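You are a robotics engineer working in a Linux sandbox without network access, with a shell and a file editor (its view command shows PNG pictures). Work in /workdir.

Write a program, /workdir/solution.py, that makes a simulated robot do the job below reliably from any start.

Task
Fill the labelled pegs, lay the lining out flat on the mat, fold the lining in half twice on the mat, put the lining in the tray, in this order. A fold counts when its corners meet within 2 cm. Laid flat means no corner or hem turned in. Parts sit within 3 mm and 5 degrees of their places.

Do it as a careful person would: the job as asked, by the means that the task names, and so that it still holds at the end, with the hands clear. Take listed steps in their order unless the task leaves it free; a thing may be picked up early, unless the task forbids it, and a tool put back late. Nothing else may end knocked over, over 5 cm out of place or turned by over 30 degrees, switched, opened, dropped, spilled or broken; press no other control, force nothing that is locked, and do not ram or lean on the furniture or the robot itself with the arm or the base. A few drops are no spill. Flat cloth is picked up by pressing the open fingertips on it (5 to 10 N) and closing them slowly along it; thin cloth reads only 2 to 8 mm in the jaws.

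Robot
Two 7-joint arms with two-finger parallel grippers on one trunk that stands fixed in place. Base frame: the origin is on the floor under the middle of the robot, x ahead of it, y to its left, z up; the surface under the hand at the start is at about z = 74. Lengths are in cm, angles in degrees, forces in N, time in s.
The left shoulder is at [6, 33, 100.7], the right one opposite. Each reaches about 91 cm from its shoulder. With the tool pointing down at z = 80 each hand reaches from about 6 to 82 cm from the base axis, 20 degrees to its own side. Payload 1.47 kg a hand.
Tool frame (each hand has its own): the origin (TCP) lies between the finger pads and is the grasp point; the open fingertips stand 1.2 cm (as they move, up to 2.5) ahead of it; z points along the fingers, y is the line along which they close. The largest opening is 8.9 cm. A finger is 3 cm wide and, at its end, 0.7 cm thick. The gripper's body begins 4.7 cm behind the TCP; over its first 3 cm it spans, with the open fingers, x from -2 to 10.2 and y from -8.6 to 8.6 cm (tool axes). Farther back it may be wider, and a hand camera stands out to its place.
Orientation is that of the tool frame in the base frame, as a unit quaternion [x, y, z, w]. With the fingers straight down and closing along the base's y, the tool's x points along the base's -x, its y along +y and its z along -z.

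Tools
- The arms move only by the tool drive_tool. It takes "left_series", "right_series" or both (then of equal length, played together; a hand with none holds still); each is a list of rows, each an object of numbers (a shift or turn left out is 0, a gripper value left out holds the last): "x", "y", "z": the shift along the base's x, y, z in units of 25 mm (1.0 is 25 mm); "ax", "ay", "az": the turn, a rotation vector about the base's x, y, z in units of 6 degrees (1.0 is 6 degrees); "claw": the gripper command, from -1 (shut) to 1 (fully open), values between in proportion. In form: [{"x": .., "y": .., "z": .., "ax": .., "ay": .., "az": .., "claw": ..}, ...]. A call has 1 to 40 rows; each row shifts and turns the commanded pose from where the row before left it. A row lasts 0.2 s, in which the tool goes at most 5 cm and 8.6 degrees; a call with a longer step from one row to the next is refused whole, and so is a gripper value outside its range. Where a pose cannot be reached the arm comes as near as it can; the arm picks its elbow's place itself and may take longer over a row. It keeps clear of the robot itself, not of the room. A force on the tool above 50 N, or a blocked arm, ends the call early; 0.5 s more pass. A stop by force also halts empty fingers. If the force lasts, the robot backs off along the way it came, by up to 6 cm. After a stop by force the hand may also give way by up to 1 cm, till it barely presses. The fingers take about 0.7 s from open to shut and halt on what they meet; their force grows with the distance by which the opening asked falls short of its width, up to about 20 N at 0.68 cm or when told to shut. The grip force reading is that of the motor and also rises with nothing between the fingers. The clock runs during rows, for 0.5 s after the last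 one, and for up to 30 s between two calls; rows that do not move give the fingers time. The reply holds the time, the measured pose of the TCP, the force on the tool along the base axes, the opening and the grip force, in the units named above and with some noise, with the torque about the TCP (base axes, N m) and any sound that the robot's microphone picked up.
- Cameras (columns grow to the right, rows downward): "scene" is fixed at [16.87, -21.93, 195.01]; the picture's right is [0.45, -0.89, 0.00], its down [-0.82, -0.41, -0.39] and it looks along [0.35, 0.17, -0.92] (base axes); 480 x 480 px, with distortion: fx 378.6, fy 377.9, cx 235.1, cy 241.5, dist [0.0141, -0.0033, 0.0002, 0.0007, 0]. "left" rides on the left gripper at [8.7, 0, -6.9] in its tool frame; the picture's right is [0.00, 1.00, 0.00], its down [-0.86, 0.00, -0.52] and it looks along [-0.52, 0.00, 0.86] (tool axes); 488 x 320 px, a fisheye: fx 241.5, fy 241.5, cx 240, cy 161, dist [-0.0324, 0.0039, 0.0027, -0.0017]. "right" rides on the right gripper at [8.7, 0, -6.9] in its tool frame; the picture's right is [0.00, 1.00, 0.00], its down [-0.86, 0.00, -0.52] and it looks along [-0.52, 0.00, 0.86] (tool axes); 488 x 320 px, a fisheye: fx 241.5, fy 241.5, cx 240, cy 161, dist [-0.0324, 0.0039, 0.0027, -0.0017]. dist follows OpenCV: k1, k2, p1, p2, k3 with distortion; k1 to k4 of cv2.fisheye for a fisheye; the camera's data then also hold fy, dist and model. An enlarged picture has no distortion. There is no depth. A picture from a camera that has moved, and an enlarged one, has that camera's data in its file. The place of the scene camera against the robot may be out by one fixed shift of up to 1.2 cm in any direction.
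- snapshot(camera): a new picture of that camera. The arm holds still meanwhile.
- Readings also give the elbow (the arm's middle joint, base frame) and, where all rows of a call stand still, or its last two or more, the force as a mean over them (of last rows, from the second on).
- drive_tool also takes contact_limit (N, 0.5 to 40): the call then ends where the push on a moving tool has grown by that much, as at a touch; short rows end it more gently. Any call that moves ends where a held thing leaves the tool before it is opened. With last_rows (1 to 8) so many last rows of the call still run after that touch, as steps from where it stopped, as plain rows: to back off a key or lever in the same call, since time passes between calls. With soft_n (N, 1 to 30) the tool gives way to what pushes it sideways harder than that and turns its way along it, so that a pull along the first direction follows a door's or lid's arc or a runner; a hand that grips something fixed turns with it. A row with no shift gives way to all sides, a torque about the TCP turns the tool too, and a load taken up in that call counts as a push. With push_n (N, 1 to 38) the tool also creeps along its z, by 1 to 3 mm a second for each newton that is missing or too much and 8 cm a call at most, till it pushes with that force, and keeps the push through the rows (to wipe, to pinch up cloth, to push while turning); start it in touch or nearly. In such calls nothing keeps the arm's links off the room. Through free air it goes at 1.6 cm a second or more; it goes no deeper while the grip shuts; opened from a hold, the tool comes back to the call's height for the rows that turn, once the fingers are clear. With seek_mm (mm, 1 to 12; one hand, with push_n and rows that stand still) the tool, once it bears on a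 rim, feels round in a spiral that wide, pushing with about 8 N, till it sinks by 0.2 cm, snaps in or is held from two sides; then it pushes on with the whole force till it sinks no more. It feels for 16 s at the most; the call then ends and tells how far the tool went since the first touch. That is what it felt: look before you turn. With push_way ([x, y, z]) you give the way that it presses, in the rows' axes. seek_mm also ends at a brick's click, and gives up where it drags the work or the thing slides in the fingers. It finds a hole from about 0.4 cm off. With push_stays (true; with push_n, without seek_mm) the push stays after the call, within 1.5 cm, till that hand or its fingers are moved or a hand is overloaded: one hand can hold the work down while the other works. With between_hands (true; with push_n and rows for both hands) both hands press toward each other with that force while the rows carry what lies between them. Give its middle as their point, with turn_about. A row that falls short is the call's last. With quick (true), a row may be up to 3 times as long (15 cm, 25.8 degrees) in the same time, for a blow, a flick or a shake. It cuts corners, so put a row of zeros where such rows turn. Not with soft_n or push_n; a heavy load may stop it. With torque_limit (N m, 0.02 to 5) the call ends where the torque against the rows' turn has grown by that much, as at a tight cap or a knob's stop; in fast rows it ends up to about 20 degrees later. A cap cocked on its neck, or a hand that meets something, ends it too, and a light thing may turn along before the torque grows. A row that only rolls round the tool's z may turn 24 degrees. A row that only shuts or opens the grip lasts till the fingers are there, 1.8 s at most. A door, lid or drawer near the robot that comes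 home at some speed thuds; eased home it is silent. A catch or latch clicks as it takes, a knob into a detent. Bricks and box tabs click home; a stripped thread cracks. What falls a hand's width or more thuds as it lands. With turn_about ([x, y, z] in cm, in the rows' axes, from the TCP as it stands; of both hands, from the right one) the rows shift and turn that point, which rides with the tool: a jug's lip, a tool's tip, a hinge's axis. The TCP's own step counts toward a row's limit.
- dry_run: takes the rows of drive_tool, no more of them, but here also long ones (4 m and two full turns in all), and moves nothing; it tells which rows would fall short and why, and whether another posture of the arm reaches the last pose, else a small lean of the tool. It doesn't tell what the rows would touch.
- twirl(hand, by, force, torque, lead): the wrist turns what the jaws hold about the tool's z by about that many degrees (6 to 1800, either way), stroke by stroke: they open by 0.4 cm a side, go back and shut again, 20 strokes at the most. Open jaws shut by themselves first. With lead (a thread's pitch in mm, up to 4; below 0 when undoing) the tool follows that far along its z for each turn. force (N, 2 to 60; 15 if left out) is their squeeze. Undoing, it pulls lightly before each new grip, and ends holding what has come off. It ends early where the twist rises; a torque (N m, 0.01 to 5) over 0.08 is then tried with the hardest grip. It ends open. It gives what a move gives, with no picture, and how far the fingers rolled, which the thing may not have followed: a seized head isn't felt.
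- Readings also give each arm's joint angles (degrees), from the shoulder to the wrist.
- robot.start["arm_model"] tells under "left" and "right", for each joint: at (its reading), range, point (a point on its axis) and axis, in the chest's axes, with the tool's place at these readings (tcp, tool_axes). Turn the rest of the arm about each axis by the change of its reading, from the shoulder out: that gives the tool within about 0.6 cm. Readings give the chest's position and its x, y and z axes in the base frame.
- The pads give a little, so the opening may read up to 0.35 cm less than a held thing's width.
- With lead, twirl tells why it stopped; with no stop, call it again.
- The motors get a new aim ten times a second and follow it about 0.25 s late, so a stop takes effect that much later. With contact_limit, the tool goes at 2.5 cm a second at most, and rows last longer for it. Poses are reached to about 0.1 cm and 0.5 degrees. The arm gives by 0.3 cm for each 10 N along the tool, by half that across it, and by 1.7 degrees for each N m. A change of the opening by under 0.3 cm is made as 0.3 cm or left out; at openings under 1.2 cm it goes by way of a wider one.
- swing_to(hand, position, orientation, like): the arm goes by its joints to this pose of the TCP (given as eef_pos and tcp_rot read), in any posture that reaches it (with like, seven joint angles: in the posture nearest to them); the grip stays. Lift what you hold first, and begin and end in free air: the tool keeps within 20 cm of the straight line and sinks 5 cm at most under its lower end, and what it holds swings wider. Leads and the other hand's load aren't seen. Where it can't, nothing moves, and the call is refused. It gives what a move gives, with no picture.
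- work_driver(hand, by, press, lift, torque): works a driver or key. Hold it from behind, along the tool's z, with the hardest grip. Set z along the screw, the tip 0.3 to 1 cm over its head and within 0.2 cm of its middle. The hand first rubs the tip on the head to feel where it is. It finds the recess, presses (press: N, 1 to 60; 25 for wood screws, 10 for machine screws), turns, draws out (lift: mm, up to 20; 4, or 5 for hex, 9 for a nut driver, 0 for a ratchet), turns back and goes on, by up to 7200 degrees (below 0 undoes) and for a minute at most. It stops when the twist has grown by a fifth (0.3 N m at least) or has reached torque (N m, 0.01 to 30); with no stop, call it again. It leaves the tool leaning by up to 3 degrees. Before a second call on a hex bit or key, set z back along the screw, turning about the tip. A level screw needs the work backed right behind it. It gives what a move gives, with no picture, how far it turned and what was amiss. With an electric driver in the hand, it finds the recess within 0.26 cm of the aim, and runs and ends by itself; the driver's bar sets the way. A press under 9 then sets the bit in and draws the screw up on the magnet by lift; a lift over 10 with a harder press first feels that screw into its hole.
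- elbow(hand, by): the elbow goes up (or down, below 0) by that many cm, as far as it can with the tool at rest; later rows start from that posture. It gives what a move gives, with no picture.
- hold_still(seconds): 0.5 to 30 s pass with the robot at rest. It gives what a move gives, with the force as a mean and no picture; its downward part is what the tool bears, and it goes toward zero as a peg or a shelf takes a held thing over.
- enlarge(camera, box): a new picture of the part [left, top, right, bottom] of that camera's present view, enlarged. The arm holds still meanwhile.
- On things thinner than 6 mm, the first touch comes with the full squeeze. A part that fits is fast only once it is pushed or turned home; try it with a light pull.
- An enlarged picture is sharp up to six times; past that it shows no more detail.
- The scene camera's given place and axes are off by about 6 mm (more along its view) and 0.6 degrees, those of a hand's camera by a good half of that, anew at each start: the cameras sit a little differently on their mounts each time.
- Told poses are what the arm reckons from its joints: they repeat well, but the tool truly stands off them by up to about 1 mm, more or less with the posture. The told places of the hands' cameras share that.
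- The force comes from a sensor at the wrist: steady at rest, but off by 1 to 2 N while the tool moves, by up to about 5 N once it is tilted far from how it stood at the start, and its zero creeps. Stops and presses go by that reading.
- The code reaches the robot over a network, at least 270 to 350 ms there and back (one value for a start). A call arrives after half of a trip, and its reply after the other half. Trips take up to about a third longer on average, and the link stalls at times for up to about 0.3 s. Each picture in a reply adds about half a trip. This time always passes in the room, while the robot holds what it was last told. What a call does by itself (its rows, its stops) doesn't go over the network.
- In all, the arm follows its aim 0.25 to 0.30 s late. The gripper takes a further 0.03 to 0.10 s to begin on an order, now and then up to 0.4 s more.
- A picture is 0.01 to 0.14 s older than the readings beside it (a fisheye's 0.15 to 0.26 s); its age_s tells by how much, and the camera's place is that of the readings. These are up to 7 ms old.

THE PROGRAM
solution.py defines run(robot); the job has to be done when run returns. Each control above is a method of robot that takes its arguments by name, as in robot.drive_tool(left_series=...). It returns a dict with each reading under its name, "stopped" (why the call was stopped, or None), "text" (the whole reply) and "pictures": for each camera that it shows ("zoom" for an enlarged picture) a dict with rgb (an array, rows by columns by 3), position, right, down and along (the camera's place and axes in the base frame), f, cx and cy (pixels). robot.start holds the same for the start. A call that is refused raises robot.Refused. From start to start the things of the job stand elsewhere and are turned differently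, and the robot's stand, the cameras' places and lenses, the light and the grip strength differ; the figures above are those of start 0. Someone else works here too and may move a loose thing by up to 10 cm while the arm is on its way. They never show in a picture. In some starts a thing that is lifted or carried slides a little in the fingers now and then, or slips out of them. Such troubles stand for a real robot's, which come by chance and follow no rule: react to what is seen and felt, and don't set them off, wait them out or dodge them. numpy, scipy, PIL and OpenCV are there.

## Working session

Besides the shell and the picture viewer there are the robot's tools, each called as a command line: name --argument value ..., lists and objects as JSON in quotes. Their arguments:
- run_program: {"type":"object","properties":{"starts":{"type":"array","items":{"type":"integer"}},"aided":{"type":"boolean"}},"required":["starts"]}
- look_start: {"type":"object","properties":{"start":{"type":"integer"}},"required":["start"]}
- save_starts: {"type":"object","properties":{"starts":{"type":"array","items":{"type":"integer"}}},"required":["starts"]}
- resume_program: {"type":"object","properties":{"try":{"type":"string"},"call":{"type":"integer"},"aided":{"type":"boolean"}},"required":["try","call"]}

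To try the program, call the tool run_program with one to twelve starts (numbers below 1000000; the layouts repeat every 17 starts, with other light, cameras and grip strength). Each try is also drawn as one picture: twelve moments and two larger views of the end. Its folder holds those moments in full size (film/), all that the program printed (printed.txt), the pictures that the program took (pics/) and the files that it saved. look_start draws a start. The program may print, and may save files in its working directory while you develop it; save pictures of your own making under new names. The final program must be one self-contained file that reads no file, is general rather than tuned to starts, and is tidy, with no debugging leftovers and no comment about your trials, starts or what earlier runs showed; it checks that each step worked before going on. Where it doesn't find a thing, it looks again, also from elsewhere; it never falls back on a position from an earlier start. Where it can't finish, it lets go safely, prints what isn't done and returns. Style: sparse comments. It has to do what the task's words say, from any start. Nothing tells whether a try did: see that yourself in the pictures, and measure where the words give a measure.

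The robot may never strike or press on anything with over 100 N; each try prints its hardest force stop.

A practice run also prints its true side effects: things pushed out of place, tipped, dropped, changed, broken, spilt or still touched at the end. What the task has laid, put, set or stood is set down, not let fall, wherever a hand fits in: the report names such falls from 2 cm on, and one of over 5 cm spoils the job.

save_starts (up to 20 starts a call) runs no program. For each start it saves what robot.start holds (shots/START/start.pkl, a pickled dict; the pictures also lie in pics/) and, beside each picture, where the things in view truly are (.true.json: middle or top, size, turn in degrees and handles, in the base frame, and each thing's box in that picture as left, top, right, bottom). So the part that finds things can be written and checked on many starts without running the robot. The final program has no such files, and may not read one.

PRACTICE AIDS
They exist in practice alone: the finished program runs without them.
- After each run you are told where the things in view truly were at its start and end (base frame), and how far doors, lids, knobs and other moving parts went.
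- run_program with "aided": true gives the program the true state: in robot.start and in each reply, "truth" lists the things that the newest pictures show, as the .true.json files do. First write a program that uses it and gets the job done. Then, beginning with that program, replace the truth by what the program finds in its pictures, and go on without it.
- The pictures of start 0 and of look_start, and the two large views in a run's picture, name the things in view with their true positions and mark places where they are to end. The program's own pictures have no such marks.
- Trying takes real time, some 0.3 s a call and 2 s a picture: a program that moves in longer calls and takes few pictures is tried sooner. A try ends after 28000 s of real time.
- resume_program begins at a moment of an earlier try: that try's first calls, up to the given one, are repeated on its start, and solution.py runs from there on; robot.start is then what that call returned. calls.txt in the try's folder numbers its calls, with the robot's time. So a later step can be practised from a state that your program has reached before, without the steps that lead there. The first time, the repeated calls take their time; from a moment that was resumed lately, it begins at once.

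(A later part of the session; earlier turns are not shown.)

```bash
cd /workdir/dev; cat p3_partsee.py p4_pegs.py
```

```text
# ---------------------------------------------------------------- seeing the parts, the pegs and the board

DECK, PEG_TOP, PEG_RING = TABLE + 2.8, TABLE + 5.0, 1.3
FAR_LIMIT = 58.5
PARTS = {"black": dict(name="roll of webbing", radius=2.8, height=2.5, core=0.875),
         "teal": dict(name="roll of binding", radius=2.6, height=2.0, core=0.875),
         "red": dict(name="spool of thread", radius=1.7, height=5.0, core=1.7)}


class Plan:
    """A picture redrawn as seen from straight above, on one level, with its colours sorted."""

    def __init__(self, picture, middle, half, z, cell=0.1, light=135):
        self.picture, self.z, self.cell = picture, z, cell
        ticks = np.arange(-half, half + cell / 2, cell)
        self.grid = np.stack(np.meshgrid(middle[0] + ticks, middle[1] + ticks, indexing="ij"), -1)
        image = self.sample(self.grid)
        hue, sat, val = hsv_of(image)
        self.masks = dict(white=image.min(-1) > light,
                          red=((hue > 330) | (hue < 10)) & (sat > 0.42) & (val > 0.15),
                          teal=(hue > 170) & (hue < 205) & (sat > 0.42),
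                          black=(sat < 0.3) & (val > 0.02) & (val < 0.4),
                          blue=(hue > 208) & (hue < 250) & (sat > 0.28),
                          wood=(hue > 12) & (hue < 42) & (sat > 0.18) & (sat < 0.56) & (val > 0.36))
        self.near = self.grid[..., 0] < FAR_LIMIT

    def sample(self, points):
        spots = project(self.picture, np.dstack([points, np.full(points.shape[:2], self.z)])).astype(np.float32)
        return cv2.remap(self.picture["image"], spots[..., 0], spots[..., 1], cv2.INTER_LINEAR)

    def share(self, colour, inner, outer):
        """For each place, how much of a ring round it has this colour."""
        ticks = np.arange(-round(outer / self.cell), round(outer / self.cell) + 1) * self.cell
        radius = np.hypot(*np.meshgrid(ticks, ticks))
        ring = ((radius >= inner) & (radius <= outer)).astype(np.float32)
        return cv2.filter2D(self.masks[colour].astype(np.float32), -1, ring / ring.sum(),
                            borderType=cv2.BORDER_CONSTANT)

    def best(self, score, least):
        score = score * self.near
        return self.grid[np.unravel_index(score.argmax(), score.shape)] if score.max() > least else None

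    def circle(self, middle, radius):
        """The middle of the bright circle's outer edge, found from a guess."""
        ways = heading(np.arange(0, 360, 6)).T
        for span in (0.4, 0.25):
            radii = radius + np.linspace(-span, span, 41)
            light = self.sample(middle + ways[:, None] * radii[None, :, None]).min(-1)
            fall = -ndimage.gaussian_filter1d(light, 2.5, axis=1, order=1)
            clear = fall.max(1) > 0.5 * np.percentile(fall.max(1), 75)
            edge = (middle + ways * radii[fall.argmax(1), None])[clear]
            if len(edge) < 12:
                break
            fit = optimize.least_squares(lambda c: np.linalg.norm(edge - c[:2], axis=1) - c[2], [*middle, radius],
                                         loss="cauchy", f_scale=0.03).x
            middle, radius = fit[:2], fit[2]
        return middle

    def blobs(self, colour, least):
        """The points of each patch of this colour that covers so many square cm, the largest first."""
        mask = ndimage.binary_opening(self.masks[colour] & self.near, iterations=max(1, round(0.3 / self.cell)))
        labels, _ = ndimage.label(mask)
        counts = np.bincount(labels[mask], minlength=2)
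        return [self.grid[labels == k] for k in np.argsort(-counts) if counts[k] * self.cell ** 2 > least]


def box_round(points):
    """Middle, direction of the long side, and the two sides of the smallest box round these points."""
    middle, sides, angle = cv2.minAreaRect(points.astype(np.float32))
    return np.array(middle), angle + (90.0 if sides[0] < sides[1] else 0.0), max(sides), min(sides)


def find_top(picture, colour, near, half, top, light=135):
    """The middle of an upright part's top face, which is taken to be at this height."""
    plan = Plan(picture, near, half + 3, top, light=light)
    score = 1 - plan.share("white", 0, 0.3)
    if colour == "red":
        score *= plan.share("white", 0.75, 1.45) * (1 - plan.share("white", 2.1, 2.7))
    else:
        score *= np.minimum(plan.share("white", 0.55, 0.85) * 1.6, 1) * plan.share(colour, 1.2, 2.1)
    middle = plan.best(score, 0.7 if colour == "red" else 0.4)
    return None if middle is None else plan.circle(middle, PARTS[colour]["core"])


def find_part(picture, colour, near, half, floor):
    """A part's place and, for a spool on its side, the direction of its axis."""
    middle = find_top(picture, colour, near, half, floor + PARTS[colour]["height"])
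    if middle is not None:
        return dict(xy=middle, axis=None)
    thread = Plan(picture, near, half + 3, floor + 2.1).blobs("red", 8) if colour == "red" else []
    return dict(xy=thread[0].mean(0), axis=box_round(thread[0])[1]) if thread else None


def find_peg(picture, colour, near, half):
    """The foot of the empty peg on the disc of this colour."""
    plan = Plan(picture, near, half + 2.5, DECK)
    score = plan.share(colour, 0.5, 1.0) * plan.share("blue", 1.5, 2.3) ** 2
    middle = plan.best(score, 0.25)
    return None if middle is None else plan.circle(middle, PEG_RING)


def under(picture):
    return on_level(picture, np.array([243.0, 110.0]), TABLE)[:2]


class Tray:
    """The tray and its empty pegs in one picture. Its own x runs from its middle towards the pegs."""

    def __init__(self, picture):
        patches = Plan(picture, under(picture), 32, DECK, 0.2).blobs("blue", 400)
        if not patches:
            raise Failed("the tray is not in view")
        self.middle, yaw, long, short = box_round(patches[0])
        if abs(long - 30) > 2.5 or abs(short - 25) > 2.5:
            raise Failed("the tray is not wholly in view")
        self.yaw = wrap(yaw, 180)
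        self.axes = np.array([heading(self.yaw), heading(self.yaw + 90)])
        self.well = self.place(-3.8, 0)
        self.pegs = {}
        for colour, size in PARTS.items():
            xy = find_top(picture, colour, self.place(11.3, 0), 10, DECK + size["height"])
            if xy is None or min(length(xy - self.place(11.3, y)) for y in (-8.25, 0, 8.25)) > 0.9:
                self.pegs[colour] = find_peg(picture, colour, self.place(11.3, 0), 10)

    def place(self, x, y):
        return self.middle + np.array([x, y]) @ self.axes

    def level(self, points):
        """The height of what lies under these points."""
        x, y = np.moveaxis((points - self.middle) @ self.axes.T, -1, 0)
        return np.where((abs(x) < 15.2) & (abs(y) < 12.7) & ((abs(x + 3.8) > 10.4) | (abs(y) > 11.8)), DECK, TABLE + 0.6)


# ---------------------------------------------------------------- filling the pegs

REST = {"left": pose([39, 28], 100, 10, [-16, 0]), "right": pose([46, -38], 102, -12, [-16, 0])}
PART_VIEWS = [("left", REST["left"]), ("right", pose([44, -10], 102, 0, [-16, 0])), ("right", REST["right"]),
              ("left", pose([52, 38], 104, 15, [-8, 0]))]
TRAY_VIEWS = [REST["right"], pose([50, -28], 106, -5, [-16, 0]), pose([48, -48], 106, -25, [-14, 5])]
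SIGHT = 9.5
PEG_YAW = -40.0


def look_from(arms, hand, view):
    arms.go({hand: view, OTHER[hand]: REST[OTHER[hand]]}, widths={hand: FULL_OPEN})
    return arms.snap(hand)


def find_tray(arms):
    for view in TRAY_VIEWS:
        try:
            return Tray(look_from(arms, "right", view))
        except Failed:
            continue
    raise Failed("the tray is not in view")


def locate(arms, colour):
    """The part of this colour, and the others that the same picture shows."""
    for hand, view in PART_VIEWS:
        picture = look_from(arms, hand, view)
        parts = {each: find_part(picture, each, under(picture), 24, TABLE + 0.6) for each in PARTS}
        if parts[colour]:
            return parts.pop(colour), {each: part for each, part in parts.items() if part}
    raise Failed(f"the {PARTS[colour]['name']} is not in view")


def grasps(arms, hand, colour, part, others, tray):
    """The poses in which this hand can take the part with its fingers clear of the tray, the best first."""
    xy, size = part["xy"], PARTS[colour]
    floor = float(tray.level(xy))
    if part["axis"] is None:
        z = floor + max(2.6, size["height"] - 1.6)
        poses = [pose(xy, z, middle_yaw(hand, xy) + turn) for turn in range(-165, 166, 5)]
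    else:
        poses = [pose(xy, floor + 2.4, yaw, 15 * heading(yaw)) for yaw in yaw_choices(hand, xy, part["axis"])]
    prints = np.array([(x, side * (size["radius"] + y)) for x in (-1.5, 0, 1.5) for y in (0.5, 1.3, 2.1)
                       for side in (-1, 1)])

    def is_clear(p):
        return tray.level(xy + prints @ [heading(p[3]), heading(p[3] + 90)]).max() < max(p[2] - 2.3, floor + 0.1)

    def cost(p):
        camera, jaws = xy - 10 * heading(p[3]), (size["radius"] + 4) * heading(p[3] + 90)
        room = min([gap_to_line(other["xy"], xy - jaws, xy + jaws) - 4.5 for other in others.values()] + [1.5])
        return -room + 0.2 * max(0, 20 - length(camera - SHOULDER[hand][:2])) + abs(p[3] - arms.at(hand)[3]) / 200

    return sorted((p for p in poses if reaches(hand, p) and is_clear(p)), key=cost)


def set_down(arms, hand, z):
    arms.move(hand, np.r_[arms.at(hand)[:2], z, arms.at(hand)[3:]], step=0.4, contact_limit=3)


def holds(arms, hand, colour):
    return abs(arms.width(hand) - 2 * PARTS[colour]["radius"]) < 0.7


def carry(arms, hand, colour, *poses):
    if arms.move(hand, *poses, step=3)["stopped"] or not holds(arms, hand, colour):
        raise Failed(f"the {PARTS[colour]['name']} slipped out")


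def take(arms, hand, colour, grasp, rise):
    """Go down over the part with the jaws a little wider than it, grip it and lift it."""
    arms.move(hand, raised(grasp, 3.5))
    if arms.move(hand, grasp, step=0.5, contact_limit=4)["stopped"]:
        arms.lift([hand], 0.5)
    if arms.at(hand)[2] > grasp[2] + 1.3:
        raise Failed("something is under the fingers")
    arms.grip({hand: 2 * PARTS[colour]["radius"] - 1.2}, 4)
    arms.grip({hand: 0})
    carry(arms, hand, colour, raised(grasp, rise))


def slide_clear(arms, xy, tray):
    """Draw a part away from the tray's walls with the fingertips on top of it."""
    way = unit(tray.well - xy) * (1 if max(abs(tray.axes @ (xy - tray.middle)) - [15, 12.5]) < 0 else -1)
    arms.go({"right": pose(xy, TABLE + 10, PEG_YAW), "left": REST["left"]}, widths={"right": 0})
    set_down(arms, "right", TABLE + 3.5)
    arms.play({"right": [{"x": way[0] / 4, "y": way[1] / 4}] * 8}, push_n=2)
    arms.lift(["right"], 8)


def stand_on_mat(arms, colour, tray):
    """Bring the part to a free spot that the right hand reaches, stand it there and return that spot."""
    part, others = locate(arms, colour)
    size = PARTS[colour]
    spot = np.array([41.0, max(-6.0, tray.middle[1] + 27)])
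    hand = "left" if part["xy"][1] > spot[1] - 10 else "right"
    for _ in range(4):
        choices = grasps(arms, hand, colour, part, others, tray)
        if not choices and length(part["xy"] - tray.middle) < 24:
            slide_clear(arms, part["xy"], tray)
        for grasp in choices[::max(1, len(choices) // 6)][:3]:
            arms.go({hand: raised(grasp, 9), OTHER[hand]: REST[OTHER[hand]]}, widths={hand: 2 * size["radius"] + 2.6})
            if arms.is_at(hand, raised(grasp, 9)):
                break
        else:
            raise Failed(f"the {size['name']} is out of reach")
        before, part = part, find_part(arms.snap(hand), colour, part["xy"], 11, float(tray.level(part["xy"])))
        if part is None:
            raise Failed(f"the {size['name']} has gone")
        lying = part["axis"] is not None
        if length(part["xy"] - before["xy"]) < 1.5 and lying == (before["axis"] is not None):
            break
    grasp[:2] = part["xy"]
    log('part', colour, part, grasp)
    standing = [other["xy"] for each, other in others.items() if each == "red" and other["axis"] is None]
    take(arms, hand, colour, grasp, 6.5 if any(gap_to_line(xy, part["xy"], spot) < 9 for xy in standing) else 4.2)
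    rep(arms, 'taken', [hand])
    z = arms.at(hand)[2]
    if lying:
        yaw = middle_yaw(hand, spot) + 90 * SIDE[hand]
        carry(arms, hand, colour, pose(spot, z, yaw, 15 * heading(yaw)), pose(spot, TABLE + 5, yaw, -75 * heading(yaw)))
    else:
        yaw = min(yaw_choices(hand, spot, grasp[3], 30, 160), key=lambda y: abs(y - grasp[3]))
        carry(arms, hand, colour, pose(spot, z, yaw), pose(spot, grasp[2] + 1, yaw))
    rep(arms, 'carried', [hand]); log(arms.at(hand), arms.reading[hand + '_joint angles'])
    set_down(arms, hand, TABLE + 1.8)
    rep(arms, 'set', [hand])
    arms.grip({hand: 2 * size["radius"] + 2.6}, 2)
    arms.lift([hand], 9)
    if lying:
        arms.move(hand, pose(spot, 92, yaw))
    return spot


def sight(arms, xy, z, find):
    """Bring the right hand straight over what `find` shows; the same view each time cancels the camera's errors."""
    for _ in range(3):
        arms.go({"right": pose(xy, z + SIGHT, PEG_YAW), "left": REST["left"]})
        picture = arms.snap("right")
        before, xy = xy, find(picture, xy)
        if xy is None:
            break
        if length(xy - before) < 1.2:
            return xy, picture
    raise Failed("it is not where it was seen")


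def put_on_peg(arms, colour, spot, tray):
    size = PARTS[colour]
    top = TABLE + size["height"]
    if tray.pegs[colour] is None:
        raise Failed(f"the peg for the {size['name']} is hidden")
    xy, _ = sight(arms, spot, top, lambda picture, near: find_top(picture, colour, near, 11, top))
    grasp = pose(xy, max(TABLE + 2.6, top - 1), PEG_YAW)
    arms.grip({"right": 2 * size["radius"] + 2.6})
    take(arms, "right", colour, grasp, 4.2)
    rep(arms, 'regrip', ['right'])
    carry(arms, "right", colour, pose(tray.place(0, 0), grasp[2] + 4.2, PEG_YAW),
          pose(tray.pegs[colour] + 5 * unit(tray.middle - tray.pegs[colour]), DECK + SIGHT, PEG_YAW))
    peg, picture = sight(arms, tray.pegs[colour], DECK, lambda picture, near: find_peg(picture, colour, near, 11))
    here, across = arms.at("right"), heading(PEG_YAW + 90)
    held = find_top(picture, colour, here[:2], 0.5, here[2] + top - grasp[2], 80) if colour != "red" else None
    if held is not None:
        arms.squint = (held - here[:2]) @ across
    log('squint', held is not None, round(arms.squint * 10, 1))
    seat = pose(peg - arms.squint * across, grasp[2] + DECK - TABLE, PEG_YAW)
    carry(arms, "right", colour, raised(seat, PEG_TOP - DECK + 1.2))
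    set_down(arms, "right", seat[2] - 1)
    log('over seat', round(arms.at('right')[2] - seat[2], 2), arms.force('right'))
    for options in (dict(push_n=8), dict(push_n=6, seek_mm=5)):
        if arms.at("right")[2] > seat[2] + (1.4 if "seek_mm" in options else 0.2):
            arms.play({"right": [{}] * 8}, **options)
            log(options, 'over seat', round(arms.at('right')[2] - seat[2], 2), arms.force('right'))
    if arms.at("right")[2] > seat[2] + 1.4:
        carry(arms, "right", colour, raised(arms.at("right"), 1.5), pose(tray.middle, seat[2] + 3, PEG_YAW),
              pose(spot, grasp[2] + 4.2, PEG_YAW))
        raise Failed(f"the {size['name']} does not go on its peg")
    arms.grip({"right": 2 * size["radius"] + 1.6}, 2)
    arms.lift(["right"], 7)


def let_go(arms):
    """Set down whatever the hands hold, open them and raise them."""
    for hand in HANDS:
        if arms.reading[hand + "_finger_force"] > 5 and arms.width(hand) > 1.5:
            set_down(arms, hand, TABLE + 1.8)
        arms.grip({hand: min(FULL_OPEN, arms.width(hand) + 2.5)})
        arms.lift([hand], max(0.0, 88 - arms.at(hand)[2]))


def fill_pegs(arms):
    tries = dict.fromkeys(PARTS, 10)
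    while True:
        tray = find_tray(arms)
        colour = next((colour for colour in tray.pegs if tries[colour]), None)
        if colour is None:
            break
        tries[colour] -= 1
        try:
            put_on_peg(arms, colour, stand_on_mat(arms, colour, tray), tray)
        except Failed as trouble:
            log('TROUBLE', trouble)
            let_go(arms)
    if tray.pegs:
        raise Failed("not on the pegs: " + ", ".join(PARTS[colour]["name"] for colour in tray.pegs))
    return tray
```

```bash
cd /workdir/runs; for s in 0 1 3 4 5; do echo "=== $s"; sed -n '/CLOTH/,$p' 047_start$s/log.txt | cut -c1-330; done
```

```text
=== 0
CLOTH 379.0
corner {'tip': [61.0, 40.5], 'inward': [-0.1, -1.0], 'angle': 92.3, 'crooked': 0.05, 'runs': [9.4, 4.4]} 12
[pinched] t393.7 r309 l[ 58.8  36.5  79.3 130.1] F[ 0.6 -0.5  0.3] w0.3/20.0 [[54.2,32.3,74.1],[47.8,23.8,75.5],[66.3,27.5,74.1],[59.5,38.7,74.1]] 0.23
[trailed] t404.1 r334 l[ 43.   36.5  82.1 133.9] F[ 0.1 -0.7  0.1] w0.3/20.0 [[43.0,21.0,74.1],[44.9,-0.3,74.1],[42.3,22.3,74.1],[42.6,37.9,76.3]] 0.4
tail {'tip': [44.5, -0.7], 'inward': [0.0, 1.0], 'angle': 90.7, 'crooked': 0.03, 'runs': [10.4, 12.2]} 6 span 37.3
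corner {'tip': [44.5, -0.7], 'inward': [0.0, 1.0], 'angle': 90.7, 'crooked': 0.03, 'runs': [10.4, 12.2]} 6
[pinched] t429.3 r374 l[ 42.8   3.5  79.2 223.1] F[ 0.5 -0.4  0.1] w0.22/20.1 [[43.0,20.9,74.1],[44.6,1.9,74.9],[42.3,22.0,74.1],[44.1,38.6,74.1]] 0.41
   !! 435.6 left hand out of reach, approached as far as the arm can: row 27 (row 27: the arm would meet the other arm; short by 2.3 cm and 2.0 degrees)
[trailed] t440.6 r400 l[43.  36.5 81.9 45. ] F[ 0.6 -1.   0.1] w0.3/20.3 [[45.1,17.1,74.1],[42.5,37.5,76.7],[37.9,15.8,74.1],[51.8,1.2,74.1]] 0.42
tail {'tip': [56.4, 0.9], 'inward': [-0.7, 0.7], 'angle': 92.5, 'crooked': 0.0, 'runs': [5.8, 5.4]} 9 span 38.0
corner {'tip': [56.4, 0.9], 'inward': [-0.7, 0.7], 'angle': 92.5, 'crooked': 0.0, 'runs': [5.8, 5.4]} 9
   !! 450.9 left hand out of reach, approached as far as the arm can: row 8 (row 8: the arm would meet the other arm; short by 1.8 cm and 3.0 degrees)
=== 1
CLOTH 270.1
corner {'tip': [45.3, 25.3], 'inward': [0.9, -0.5], 'angle': 85.1, 'crooked': 0.05, 'runs': [6.8, 9.0]} 8
[pinched] t289.9 r236 l[ 49.8  24.5  79.5 101.6] F[-0.1 -0.2 -0.1] w0.24/27.7 [[51.5,23.6,74.1],[47.2,10.7,76.0],[65.6,21.2,74.1],[57.4,33.5,74.1]] 0.25
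[trailed] t300.5 r266 l[43.  36.  82.1 42.3] F[ 0.  -0.4  0.1] w0.24/28.0 [[41.5,39.5,74.1],[40.8,8.3,74.1],[37.5,-4.9,74.4],[44.2,24.2,74.1]] 0.31
tail {'tip': [37.3, -5.5], 'inward': [-0.1, 1.0], 'angle': 87.4, 'crooked': 0.02, 'runs': [12.2, 5.2]} 3 span 41.9
[pinched] t314.4 r295 r[ 38.6  -0.9  79.2 -35.6] F[ 0.  -0.3  0.5] w0.24/26.0 [[41.5,39.6,74.1],[40.3,8.0,74.1],[39.1,-3.0,76.3],[44.2,24.2,74.1]] 0.27
[taut] t320.3 r309 l[ 30.   20.8 103.9  42.6] F[ 0.  -2.9  0.1] w0.28/28.3 r[ 29.9 -20.8 104.  -43.7] F[-0.1  2.7  0.3] w0.24/26.6 [[28.8,22.5,94.3],[28.1,-3.8,81.0],[30.0,-22.9,101.2],[31.0,7.9,85.6]] 0.21
gap 41.0
   {'tip': [33.7, -7.1], 'inward': [0.8, 0.5], 'angle': 134.2, 'crooked': 0.04, 'runs': [9.2, 6.6]} 51 23.6
   {'tip': [43.6, -15.8], 'inward': [-0.7, -0.7], 'angle': 168.1, 'crooked': 0.14, 'runs': [6.2, 0.8]} 114 10.6
   {'tip': [48.9, -20.7], 'inward': [0.6, 0.8], 'angle': 163.3, 'crooked': 0.19, 'runs': [0.8, 6.4]} 113 4.2
   {'tip': [52.7, -22.5], 'inward': [0.4, 0.9], 'angle': 162.3, 'crooked': 0.31, 'runs': [0.8, 3.6]} 136 2.0
   {'tip': [55.4, 17.9], 'inward': [-1.0, -0.2], 'angle': 144.5, 'crooked': 0.16, 'runs': [3.8, 5.4]} 84 38.5
   {'tip': [49.4, 24.9], 'inward': [-0.2, -1.0], 'angle': 85.4, 'crooked': 0.05, 'runs': [4.6, 4.2]} 20 45.6
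   {'tip': [46.1, 22.6], 'inward': [0.8, -0.6], 'angle': 145.5, 'crooked': 0.05, 'runs': [6.4, 4.2]} 68 43.6
   {'tip': [32.9, -1.4], 'inward': [1.0, -0.3], 'angle': 135.0, 'crooked': 0.04, 'runs': [6.0, 10.8]} 51 27.9
[triangle] t332.7 r334  [[49.0,23.8,74.1],[35.4,-3.8,74.1],[53.2,-22.7,75.4],[40.2,7.8,75.1]] 0.5
[pinched] t346.7 r357 l[ 35.   -5.5  79.3 186.8] F[0.  0.1 0.2] w0.12/27.5 [[49.0,23.8,74.1],[34.3,-4.2,74.1],[53.2,-22.7,75.4],[40.2,7.7,75.1]] 0.51
   !! 352.7 stopped in row 8 (left hand): the held thing left the tool; the commanded pose is now the measured one
=== 3
CLOTH 233.0
corner {'tip': [52.6, 33.4], 'inward': [0.1, -1.0], 'angle': 93.0, 'crooked': 0.03, 'runs': [11.0, 8.4]} 8
[pinched] t247.7 r189 l[ 51.   29.1  79.2 139.9] F[ 0.  -0.3  0. ] w0.29/15.7 [[46.0,21.7,74.1],[41.8,11.9,75.5],[58.5,20.6,74.1],[51.1,31.6,74.1]] 0.28
[trailed] t258.0 r209 l[ 43.   36.5  81.9 133.5] F[ 0.3 -0.3  0. ] w0.29/15.2 [[43.9,23.8,74.1],[38.4,-5.0,74.1],[40.8,10.2,74.1],[42.3,38.0,76.1]] 0.4
tail {'tip': [38.1, -5.3], 'inward': [0.6, 0.8], 'angle': 85.7, 'crooked': 0.06, 'runs': [7.8, 7.4]} 8 span 42.1
[pinched] t275.8 r239 r[ 41.9  -2.9  79.3 -76.4] F[0.1 0.1 0. ] w0.29/7.9 [[43.9,23.8,74.1],[42.0,-4.2,75.1],[40.8,10.2,74.1],[42.3,37.9,76.1]] 0.38
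[taut] t282.4 r255 l[ 30.   23.7 104.  133.3] F[-0.1 -3.1 -0.2] w0.29/15.4 r[ 30.  -22.8 104.  -43. ] F[0.4 2.8 0.1] w0.29/8.6 [[29.4,7.1,83.1],[30.8,-23.9,99.8],[31.5,-4.9,81.4],[29.3,25.1,98.2]] 0.29
gap 45.9
   {'tip': [39.0, -6.3], 'inward': [0.9, 0.4], 'angle': 168.6, 'crooked': 0.07, 'runs': [6.0, 6.4]} 90 21.5
   {'tip': [33.6, 8.2], 'inward': [0.9, -0.4], 'angle': 100.4, 'crooked': 0.04, 'runs': [8.2, 12.2]} 16 36.4
[triangle] t296.2 r283  [[33.8,8.4,75.7],[53.3,-24.1,74.1],[38.7,-6.0,74.1],[53.7,18.3,74.1]] 0.55
[pinched] t310.6 r310 l[36.5  4.6 79.3 18.5] F[ 0.7 -0.7  0.2] w0.35/2.3 [[33.9,5.5,74.6],[53.2,-23.9,74.1],[38.7,-5.9,74.1],[53.3,18.0,74.1]] 0.5
[taut] t316.1 r321 l[ 56.9  10.5 110.1  -5.5] F[ 0.1 -2.4 -0.2] w0.29/21.9 r[ 56.9 -21.6 109.9 -87.6] F[ 0.1  1.6 -0.1] w0.29/7.8 [[54.5,11.1,104.8],[56.8,-22.6,105.7],[56.5,-23.4,79.5],[58.8,15.2,78.9]] 0.12
gap 31.7
[flat] t332.9 r347  [[24.7,15.1,74.8],[28.2,-21.2,74.1],[53.8,-24.9,74.4],[56.7,14.6,74.1]] 0.93
=== 4
CLOTH 307.1
corner {'tip': [62.8, 22.6], 'inward': [-0.9, 0.4], 'angle': 88.9, 'crooked': 0.05, 'runs': [11.2, 12.2]} 6
[pinched] t322.1 r271 l[ 58.2  22.8  79.2 108.4] F[ 0.2  0.4 -0.1] w0.45/17.3 [[46.3,34.2,74.1],[39.2,22.3,75.5],[57.0,26.6,75.2],[50.3,40.7,74.1]] 0.26
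[trailed] t333.1 r311 l[ 43.   45.9  82.  224.3] F[0.2 0.  0.1] w0.35/28.2 [[45.4,8.8,74.1],[46.4,27.1,74.1],[40.4,43.3,77.6],[37.7,25.5,74.1]] 0.38
tail {'tip': [46.5, 6.8], 'inward': [-0.1, 1.0], 'angle': 94.0, 'crooked': 0.03, 'runs': [7.6, 12.2]} 9 span 39.2
corner {'tip': [46.5, 6.8], 'inward': [-0.1, 1.0], 'angle': 94.0, 'crooked': 0.03, 'runs': [7.6, 12.2]} 9
   !! 348.4 left hand out of reach, approached as far as the arm can: row 20 (row 20: the arm would meet the other arm; short by 0.5 cm and 2.0 degrees)
=== 5
CLOTH 204.2
corner {'tip': [67.0, 15.7], 'inward': [-1.0, 0.1], 'angle': 98.9, 'crooked': 0.03, 'runs': [11.6, 8.8]} 14
[pinched] t216.7 r188 l[63.1 18.4 79.2 34.2] F[-0.1  0.4  0.3] w0.23/18.6 [[47.2,23.8,74.1],[44.7,9.5,75.7],[60.5,20.1,74.1],[52.9,30.1,74.1]] 0.25
[trailed] t227.3 r211 l[ 43.   37.2  82.1 130.5] F[ 0.1 -0.1  0.7] w0.23/19.6 [[35.5,-2.5,74.1],[50.8,9.8,74.1],[41.9,33.6,74.1],[48.8,16.8,74.1]] 0.35
tail {'tip': [35.7, -1.9], 'inward': [0.5, 0.9], 'angle': 54.2, 'crooked': 0.06, 'runs': [12.2, 6.6]} 40 span 39.8
corner {'tip': [35.7, -1.9], 'inward': [0.5, 0.9], 'angle': 54.2, 'crooked': 0.06, 'runs': [12.2, 6.6]} 40
[pinched] t248.2 r248 l[ 38.3   1.9  79.4 304.2] F[0.3 0.3 0.2] w0.23/22.1 [[37.4,-1.6,75.1],[50.8,9.9,74.1],[39.6,32.9,74.1],[48.8,16.8,74.1]] 0.36
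   !! 254.2 left hand out of reach, approached as far as the arm can: row 26 (row 26: the arm would meet the other arm; short by 1.4 cm and 1.0 degrees)
   !! 255.4 left hand out of reach, approached as far as the arm can: row 2 (row 2: the arm would meet the other arm; short by 3.3 cm and 2.0 degrees)
[trailed] t255.4 r270 l[ 42.3  -7.6 124.1 152.7] F[-0.2  0.4  0.6] w0.23/22.2 [[41.5,-6.5,119.2],[34.9,-0.8,95.5],[42.9,1.8,84.8],[42.4,-3.2,101.2]] 0.09
tail {'tip': [73.5, -3.9], 'inward': [0.0, 1.0], 'angle': 160.0, 'crooked': 0.15, 'runs': [5.2, 4.0]} 98 span 31.4
   !! 258.4 left hand out of reach, approached as far as the arm can: row 1 (row 1: the arm would meet the other arm; short by 1.5 cm and 0.0 degrees)
   !! 260.9 left hand out of reach, approached as far as the arm can: row 1 (row 1: the arm would meet the robot's body; short by 0.0 cm and 0.0 degrees)
corner {'tip': [73.5, -3.9], 'inward': [0.0, 1.0], 'angle': 160.0, 'crooked': 0.15, 'runs': [5.2, 4.0]} 98
   !! 263.7 left hand out of reach, approached as far as the arm can: row 1 (row 1: the arm would meet the other arm; short by 2.0 cm and 5.0 degrees)
```

```bash
cd /workdir/runs; for s in 7 8 9 11 12; do echo "=== $s"; sed -n '/CLOTH/,$p' 047_start$s/log.txt | cut -c1-300; done; ls 047_start0/pics | tail -20
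```

```text
=== 7
CLOTH 331.5
corner {'tip': [60.9, 31.2], 'inward': [0.1, -1.0], 'angle': 92.7, 'crooked': 0.03, 'runs': [8.4, 5.2]} 8
[pinched] t347.1 r288 l[ 59.1  26.9  79.1 137.8] F[ 0.  -0.1 -0.3] w0.23/21.2 [[54.7,20.4,74.1],[49.1,11.4,75.3],[68.8,13.7,74.1],[59.5,29.0,74.1]] 0.25
[trailed] t357.7 r312 l[ 43.   36.1  82.1 133.5] F[ 0.1 -0.4  0.1] w0.23/21.9 [[37.8,16.4,74.1],[36.3,-4.2,74.2],[47.7,14.3,74.1],[42.5,36.9,76.3]] 0.36
tail {'tip': [35.9, -4.5], 'inward': [0.7, 0.7], 'angle': 82.0, 'crooked': 0.07, 'runs': [5.4, 4.8]} 20 span 41.1
[pinched] t375.8 r348 r[ 40.2  -2.8  79.2 -87.9] F[ 0.3 -0.4 -0.2] w0.47/8.0 [[37.7,16.5,74.1],[38.8,-4.0,74.1],[47.7,14.3,74.1],[42.6,36.9,76.3]] 0.34
[taut] t381.8 r362 l[ 30.1  21.9 104.  133.4] F[-0.1 -3.  -0.2] w0.23/20.9 r[ 30.  -22.  104.  -41.3] F[ 0.3  2.4 -0.4] w0.47/8.2 [[28.3,6.1,81.7],[31.1,-23.5,98.5],[30.9,-8.3,83.8],[29.8,23.0,98.2]] 0.19
gap 43.4
   {'tip': [39.0, -10.5], 'inward': [0.9, 0.3], 'angle': 101.9, 'crooked': 0.16, 'runs': [6.8, 3.6]} 36 17.9
   {'tip': [47.1, -20.4], 'inward': [0.6, 0.8], 'angle': 128.3, 'crooked': 0.03, 'runs': [4.0, 8.6]} 47 6.0
   {'tip': [52.9, -23.2], 'inward': [-0.2, 1.0], 'angle': 47.0, 'crooked': 0.1, 'runs': [11.2, 4.0]} 55 1.5
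   {'tip': [50.6, 18.2], 'inward': [0.5, -0.9], 'angle': 162.0, 'crooked': 0.08, 'runs': [7.8, 4.8]} 83 40.0
   {'tip': [31.6, 5.0], 'inward': [1.0, -0.2], 'angle': 87.3, 'crooked': 0.02, 'runs': [12.2, 12.2]} 3 34.2
[triangle] t396.3 r390  [[31.9,5.1,74.6],[52.2,-23.8,74.1],[38.9,-10.4,74.1],[50.7,18.1,74.1]] 0.5
[pinched] t411.2 r419 l[35.5  2.5 79.3 36.2] F[ 1.1 -2.  -0.2] w0.21/18.0 [[32.6,3.5,74.1],[52.2,-23.7,74.1],[38.9,-10.5,74.1],[50.7,18.1,74.1]] 0.48
[taut] t416.7 r435 l[ 56.9   9.1 110.    0.9] F[-0.1 -2.6 -0.2] w0.21/17.6 r[ 57.  -21.1 110.  -86.2] F[ 0.6  2.1 -0.3] w0.44/7.6 [[57.5,10.0,102.2],[55.1,-22.5,105.2],[52.0,-18.1,86.1],[58.8,11.0,80.3]] 0.15
gap 29.8
[flat] t432.8 r464  [[30.9,10.9,74.1],[29.9,-21.0,74.1],[44.8,-21.2,74.1],[57.1,9.3,74.1]] 0.77
=== 8
CLOTH 182.1
corner {'tip': [67.6, 16.7], 'inward': [-1.0, 0.2], 'angle': 89.9, 'crooked': 0.04, 'runs': [12.2, 12.2]} 6
[pinched] t199.8 r180 l[63.9 19.6 79.2 31.9] F[ 0.1  0.3 -0.3] w0.0/15.2 [[50.8,27.0,74.1],[45.4,14.3,75.6],[64.9,21.0,74.1],[58.5,33.0,74.1]] 0.26
=== 9
CLOTH 291.9
corner {'tip': [72.6, 23.0], 'inward': [-0.9, 0.4], 'angle': 87.2, 'crooked': 0.06, 'runs': [6.4, 12.2]} 7
[pinched] t306.6 r258 l[ 68.   22.7  79.2 113.1] F[-0.1  0.  -0.1] w0.35/24.4 [[55.1,31.6,74.1],[49.2,21.6,75.4],[67.5,27.1,75.1],[64.7,42.2,74.1]] 0.3
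[trailed] t316.9 r288 l[ 42.9  46.3  82.  224. ] F[0.1 0.  0. ] w0.35/23.8 [[45.3,7.1,74.5],[48.7,23.2,74.1],[39.6,43.7,77.4],[39.4,28.6,74.1]] 0.38
tail {'tip': [45.3, 6.7], 'inward': [-0.2, 1.0], 'angle': 85.6, 'crooked': 0.03, 'runs': [5.2, 12.2]} 5 span 39.7
corner {'tip': [45.3, 6.7], 'inward': [-0.2, 1.0], 'angle': 85.6, 'crooked': 0.03, 'runs': [5.2, 12.2]} 5
   !! 333.0 left hand out of reach, approached as far as the arm can: row 21 (row 21: the arm would meet the other arm; short by 1.4 cm and 7.0 degrees)
=== 11
CLOTH 287.8
corner {'tip': [51.6, 36.1], 'inward': [0.3, -1.0], 'angle': 92.7, 'crooked': 0.03, 'runs': [7.4, 5.6]} 8
[pinched] t303.8 r245 l[ 50.9  31.5  79.4 150.6] F[-0.1 -0.9 -0.1] w0.36/8.6 [[46.5,25.3,74.1],[41.4,15.2,75.6],[58.0,24.5,74.1],[52.1,36.9,74.1]] 0.23
[trailed] t315.5 r273 l[ 43.   36.3  82.  133.5] F[ 0.1 -0.6  0. ] w0.36/9.2 [[50.6,7.6,74.1],[47.0,5.3,74.1],[48.6,17.9,75.0],[49.4,26.9,74.2]] 0.28
tail {'tip': [46.8, 4.7], 'inward': [-0.2, 1.0], 'angle': 93.2, 'crooked': 0.12, 'runs': [3.8, 12.2]} 22 span 31.8
corner {'tip': [46.8, 4.7], 'inward': [-0.2, 1.0], 'angle': 93.2, 'crooked': 0.12, 'runs': [3.8, 12.2]} 22
[pinched] t335.7 r307 l[44.2  8.4 79.3 56.6] F[-0.3 -0.7 -0.4] w0.29/20.0 [[48.3,7.2,74.1],[46.4,6.5,75.5],[49.3,16.4,77.1],[49.8,27.1,74.2]] 0.29
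   !! 342.6 left hand out of reach, approached as far as the arm can: row 26 (row 26: the arm would meet the other arm; short by 2.2 cm and 2.0 degrees)
[trailed] t347.8 r334 l[ 43.   36.3  82.  226.7] F[-0.1 -0.8 -0.2] w0.29/18.7 [[43.1,14.8,74.9],[41.4,37.5,77.0],[38.3,10.1,74.8],[56.5,-3.4,75.7]] 0.37
tail {'tip': [57.2, -3.1], 'inward': [-0.6, 0.8], 'angle': 43.3, 'crooked': 0.05, 'runs': [12.2, 5.2]} 50 span 42.0
corner {'tip': [57.2, -3.1], 'inward': [-0.6, 0.8], 'angle': 43.3, 'crooked': 0.05, 'runs': [12.2, 5.2]} 50
   !! 362.1 left hand out of reach, approached as far as the arm can: row 22 (row 22: the arm would meet the other arm; short by 1.3 cm and 7.0 degrees)
=== 12
CLOTH 195.7
corner {'tip': [41.2, 28.5], 'inward': [0.8, -0.6], 'angle': 118.2, 'crooked': 0.09, 'runs': [4.2, 5.2]} 50
[pinched] t215.2 r193 l[ 45.8  28.7  79.5 113.5] F[ 0.   0.5 -0.1] w0.28/26.9 [[45.2,28.4,74.1],[41.1,16.0,75.9],[57.6,23.8,74.1],[53.6,35.2,74.1]] 0.22
[trailed] t225.8 r223 l[43.1 36.8 82.  59.2] F[ 0.1 -0.2  0.2] w0.23/26.4 [[45.8,32.1,74.1],[33.9,8.1,74.6],[41.3,19.8,74.2],[42.2,27.0,74.1]] 0.29
tail {'tip': [33.2, 7.9], 'inward': [0.7, 0.7], 'angle': 88.2, 'crooked': 0.05, 'runs': [6.8, 12.2]} 5 span 30.5
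corner {'tip': [33.2, 7.9], 'inward': [0.7, 0.7], 'angle': 88.2, 'crooked': 0.05, 'runs': [6.8, 12.2]} 5
[pinched] t248.0 r260 l[ 34.6  12.3  79.3 182.1] F[0.3 0.3 0.3] w0.23/26.1 [[47.1,32.0,74.1],[33.0,11.5,75.3],[41.7,19.9,74.2],[43.4,26.4,74.1]] 0.3
   !! 253.4 left hand out of reach, approached as far as the arm can: row 22 (row 22: the arm would meet the other arm; short by 2.9 cm and 2.0 degrees)
[trailed] t258.1 r287 l[43.  36.7 82.  44. ] F[-0.2 -0.1  0.4] w0.23/26.9 [[40.7,17.6,74.1],[44.0,38.5,78.0],[45.5,17.6,74.1],[44.8,0.3,74.1]] 0.31
tail {'tip': [44.6, -0.2], 'inward': [-0.2, 1.0], 'angle': 97.6, 'crooked': 0.04, 'runs': [9.8, 4.8]} 14 span 36.8
corner {'tip': [44.6, -0.2], 'inward': [-0.2, 1.0], 'angle': 97.6, 'crooked': 0.04, 'runs': [9.8, 4.8]} 14
   !! 270.8 left hand out of reach, approached as far as the arm can: row 12 (row 12: the arm would meet the other arm; short by 0.3 cm and 1.0 degrees)
213_right.json
213_right.png
215_left.json
215_left.png
227_right.json
227_right.png
237_right.json
237_right.png
243_right.json
243_right.png
245_left.json
245_left.png
254_left.json
254_left.png
263_right.json
263_right.png
276_right.json
276_right.png
281_scene.json
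281_scene.png
```

```bash
cd /workdir; cat dev/mont.py dev/off.py; for s in 0 1 3 4 5 7 8 9 11 12; do echo $s $(ls runs/047_start$s/pics/*.png | tail -8 | xargs -n1 basename); done
```

```text
import sys, cv2, numpy as np, glob
# mont.py out cols scale files...
out, cols, sc = sys.argv[1], int(sys.argv[2]), float(sys.argv[3])
fs = sys.argv[4:]
ims = []
for f in fs:
    im = cv2.imread(f)
    im = cv2.resize(im, None, fx=sc, fy=sc, interpolation=cv2.INTER_AREA if sc < 1 else cv2.INTER_CUBIC)
    cv2.putText(im, f.split('/')[-1][:-4], (3, 12), cv2.FONT_HERSHEY_SIMPLEX, 0.4, (255, 255, 255), 1)
    ims.append(im)
H = max(i.shape[0] for i in ims); W = max(i.shape[1] for i in ims)
rows = (len(ims) + cols - 1) // cols
M = np.zeros((rows * H, cols * W, 3), np.uint8)
for k, im in enumerate(ims):
    M[k // cols * H:k // cols * H + im.shape[0], k % cols * W:k % cols * W + im.shape[1]] = im
cv2.imwrite(out, M)
import json, glob, sys, os, numpy as np, cv2
np.set_printoptions(precision=2, suppress=True, linewidth=170)
def load(p):
    d=json.load(open(p[:-4]+'.json'))
    d=dict(d); d['rgb']=cv2.imread(p)[...,::-1].copy()
    for k in ('position','right','down','along'): d[k]=np.array(d[k],float)
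    return d
def boot(*files):
    g={}
    exec('\n'.join(open('/workdir/dev/'+f).read() for f in files), g); return g
0 227_right.png 237_right.png 243_right.png 245_left.png 254_left.png 263_right.png 276_right.png 281_scene.png
1 157_right.png 167_right.png 174_right.png 176_left.png 185_left.png 195_right.png 209_left.png 217_scene.png
3 144_right.png 151_right.png 153_left.png 162_left.png 172_right.png 186_left.png 201_right.png 202_zoom.png
4 177_left.png 189_right.png 199_right.png 206_right.png 208_left.png 217_left.png 226_right.png 232_scene.png
5 120_right.png 130_right.png 139_right.png 141_left.png 150_left.png 160_right.png 173_right.png 179_scene.png
7 216_right.png 222_right.png 224_left.png 233_left.png 242_right.png 256_left.png 271_right.png 272_zoom.png
8 084_left.png 087_left.png 100_right.png 111_right.png 118_right.png 121_left.png 130_left.png 137_scene.png
9 170_right.png 172_right.png 182_right.png 188_right.png 190_left.png 199_left.png 209_right.png 214_scene.png
11 171_right.png 181_right.png 188_right.png 190_left.png 199_left.png 208_right.png 221_right.png 227_scene.png
12 105_right.png 115_right.png 123_right.png 125_left.png 134_left.png 145_right.png 158_right.png 163_scene.png
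```

```bash
cd /workdir; R=runs/047_start; python3 dev/mont.py tmp/m.png 4 0.95 ${R}0/pics/254_left.png ${R}0/pics/263_right.png ${R}0/pics/276_right.png ${R}1/pics/185_left.png ${R}1/pics/195_right.png ${R}1/pics/209_left.png ${R}3/pics/162_left.png ${R}3/pics/172_right.png ${R}3/pics/186_left.png ${R}3/pics/201_right.png ${R}7/pics/256_left.png ${R}7/pics/271_right.png ${R}4/pics/217_left.png ${R}5/pics/150_left.png ${R}8/pics/130_left.png ${R}9/pics/199_left.png
```

```text
(no output)
```

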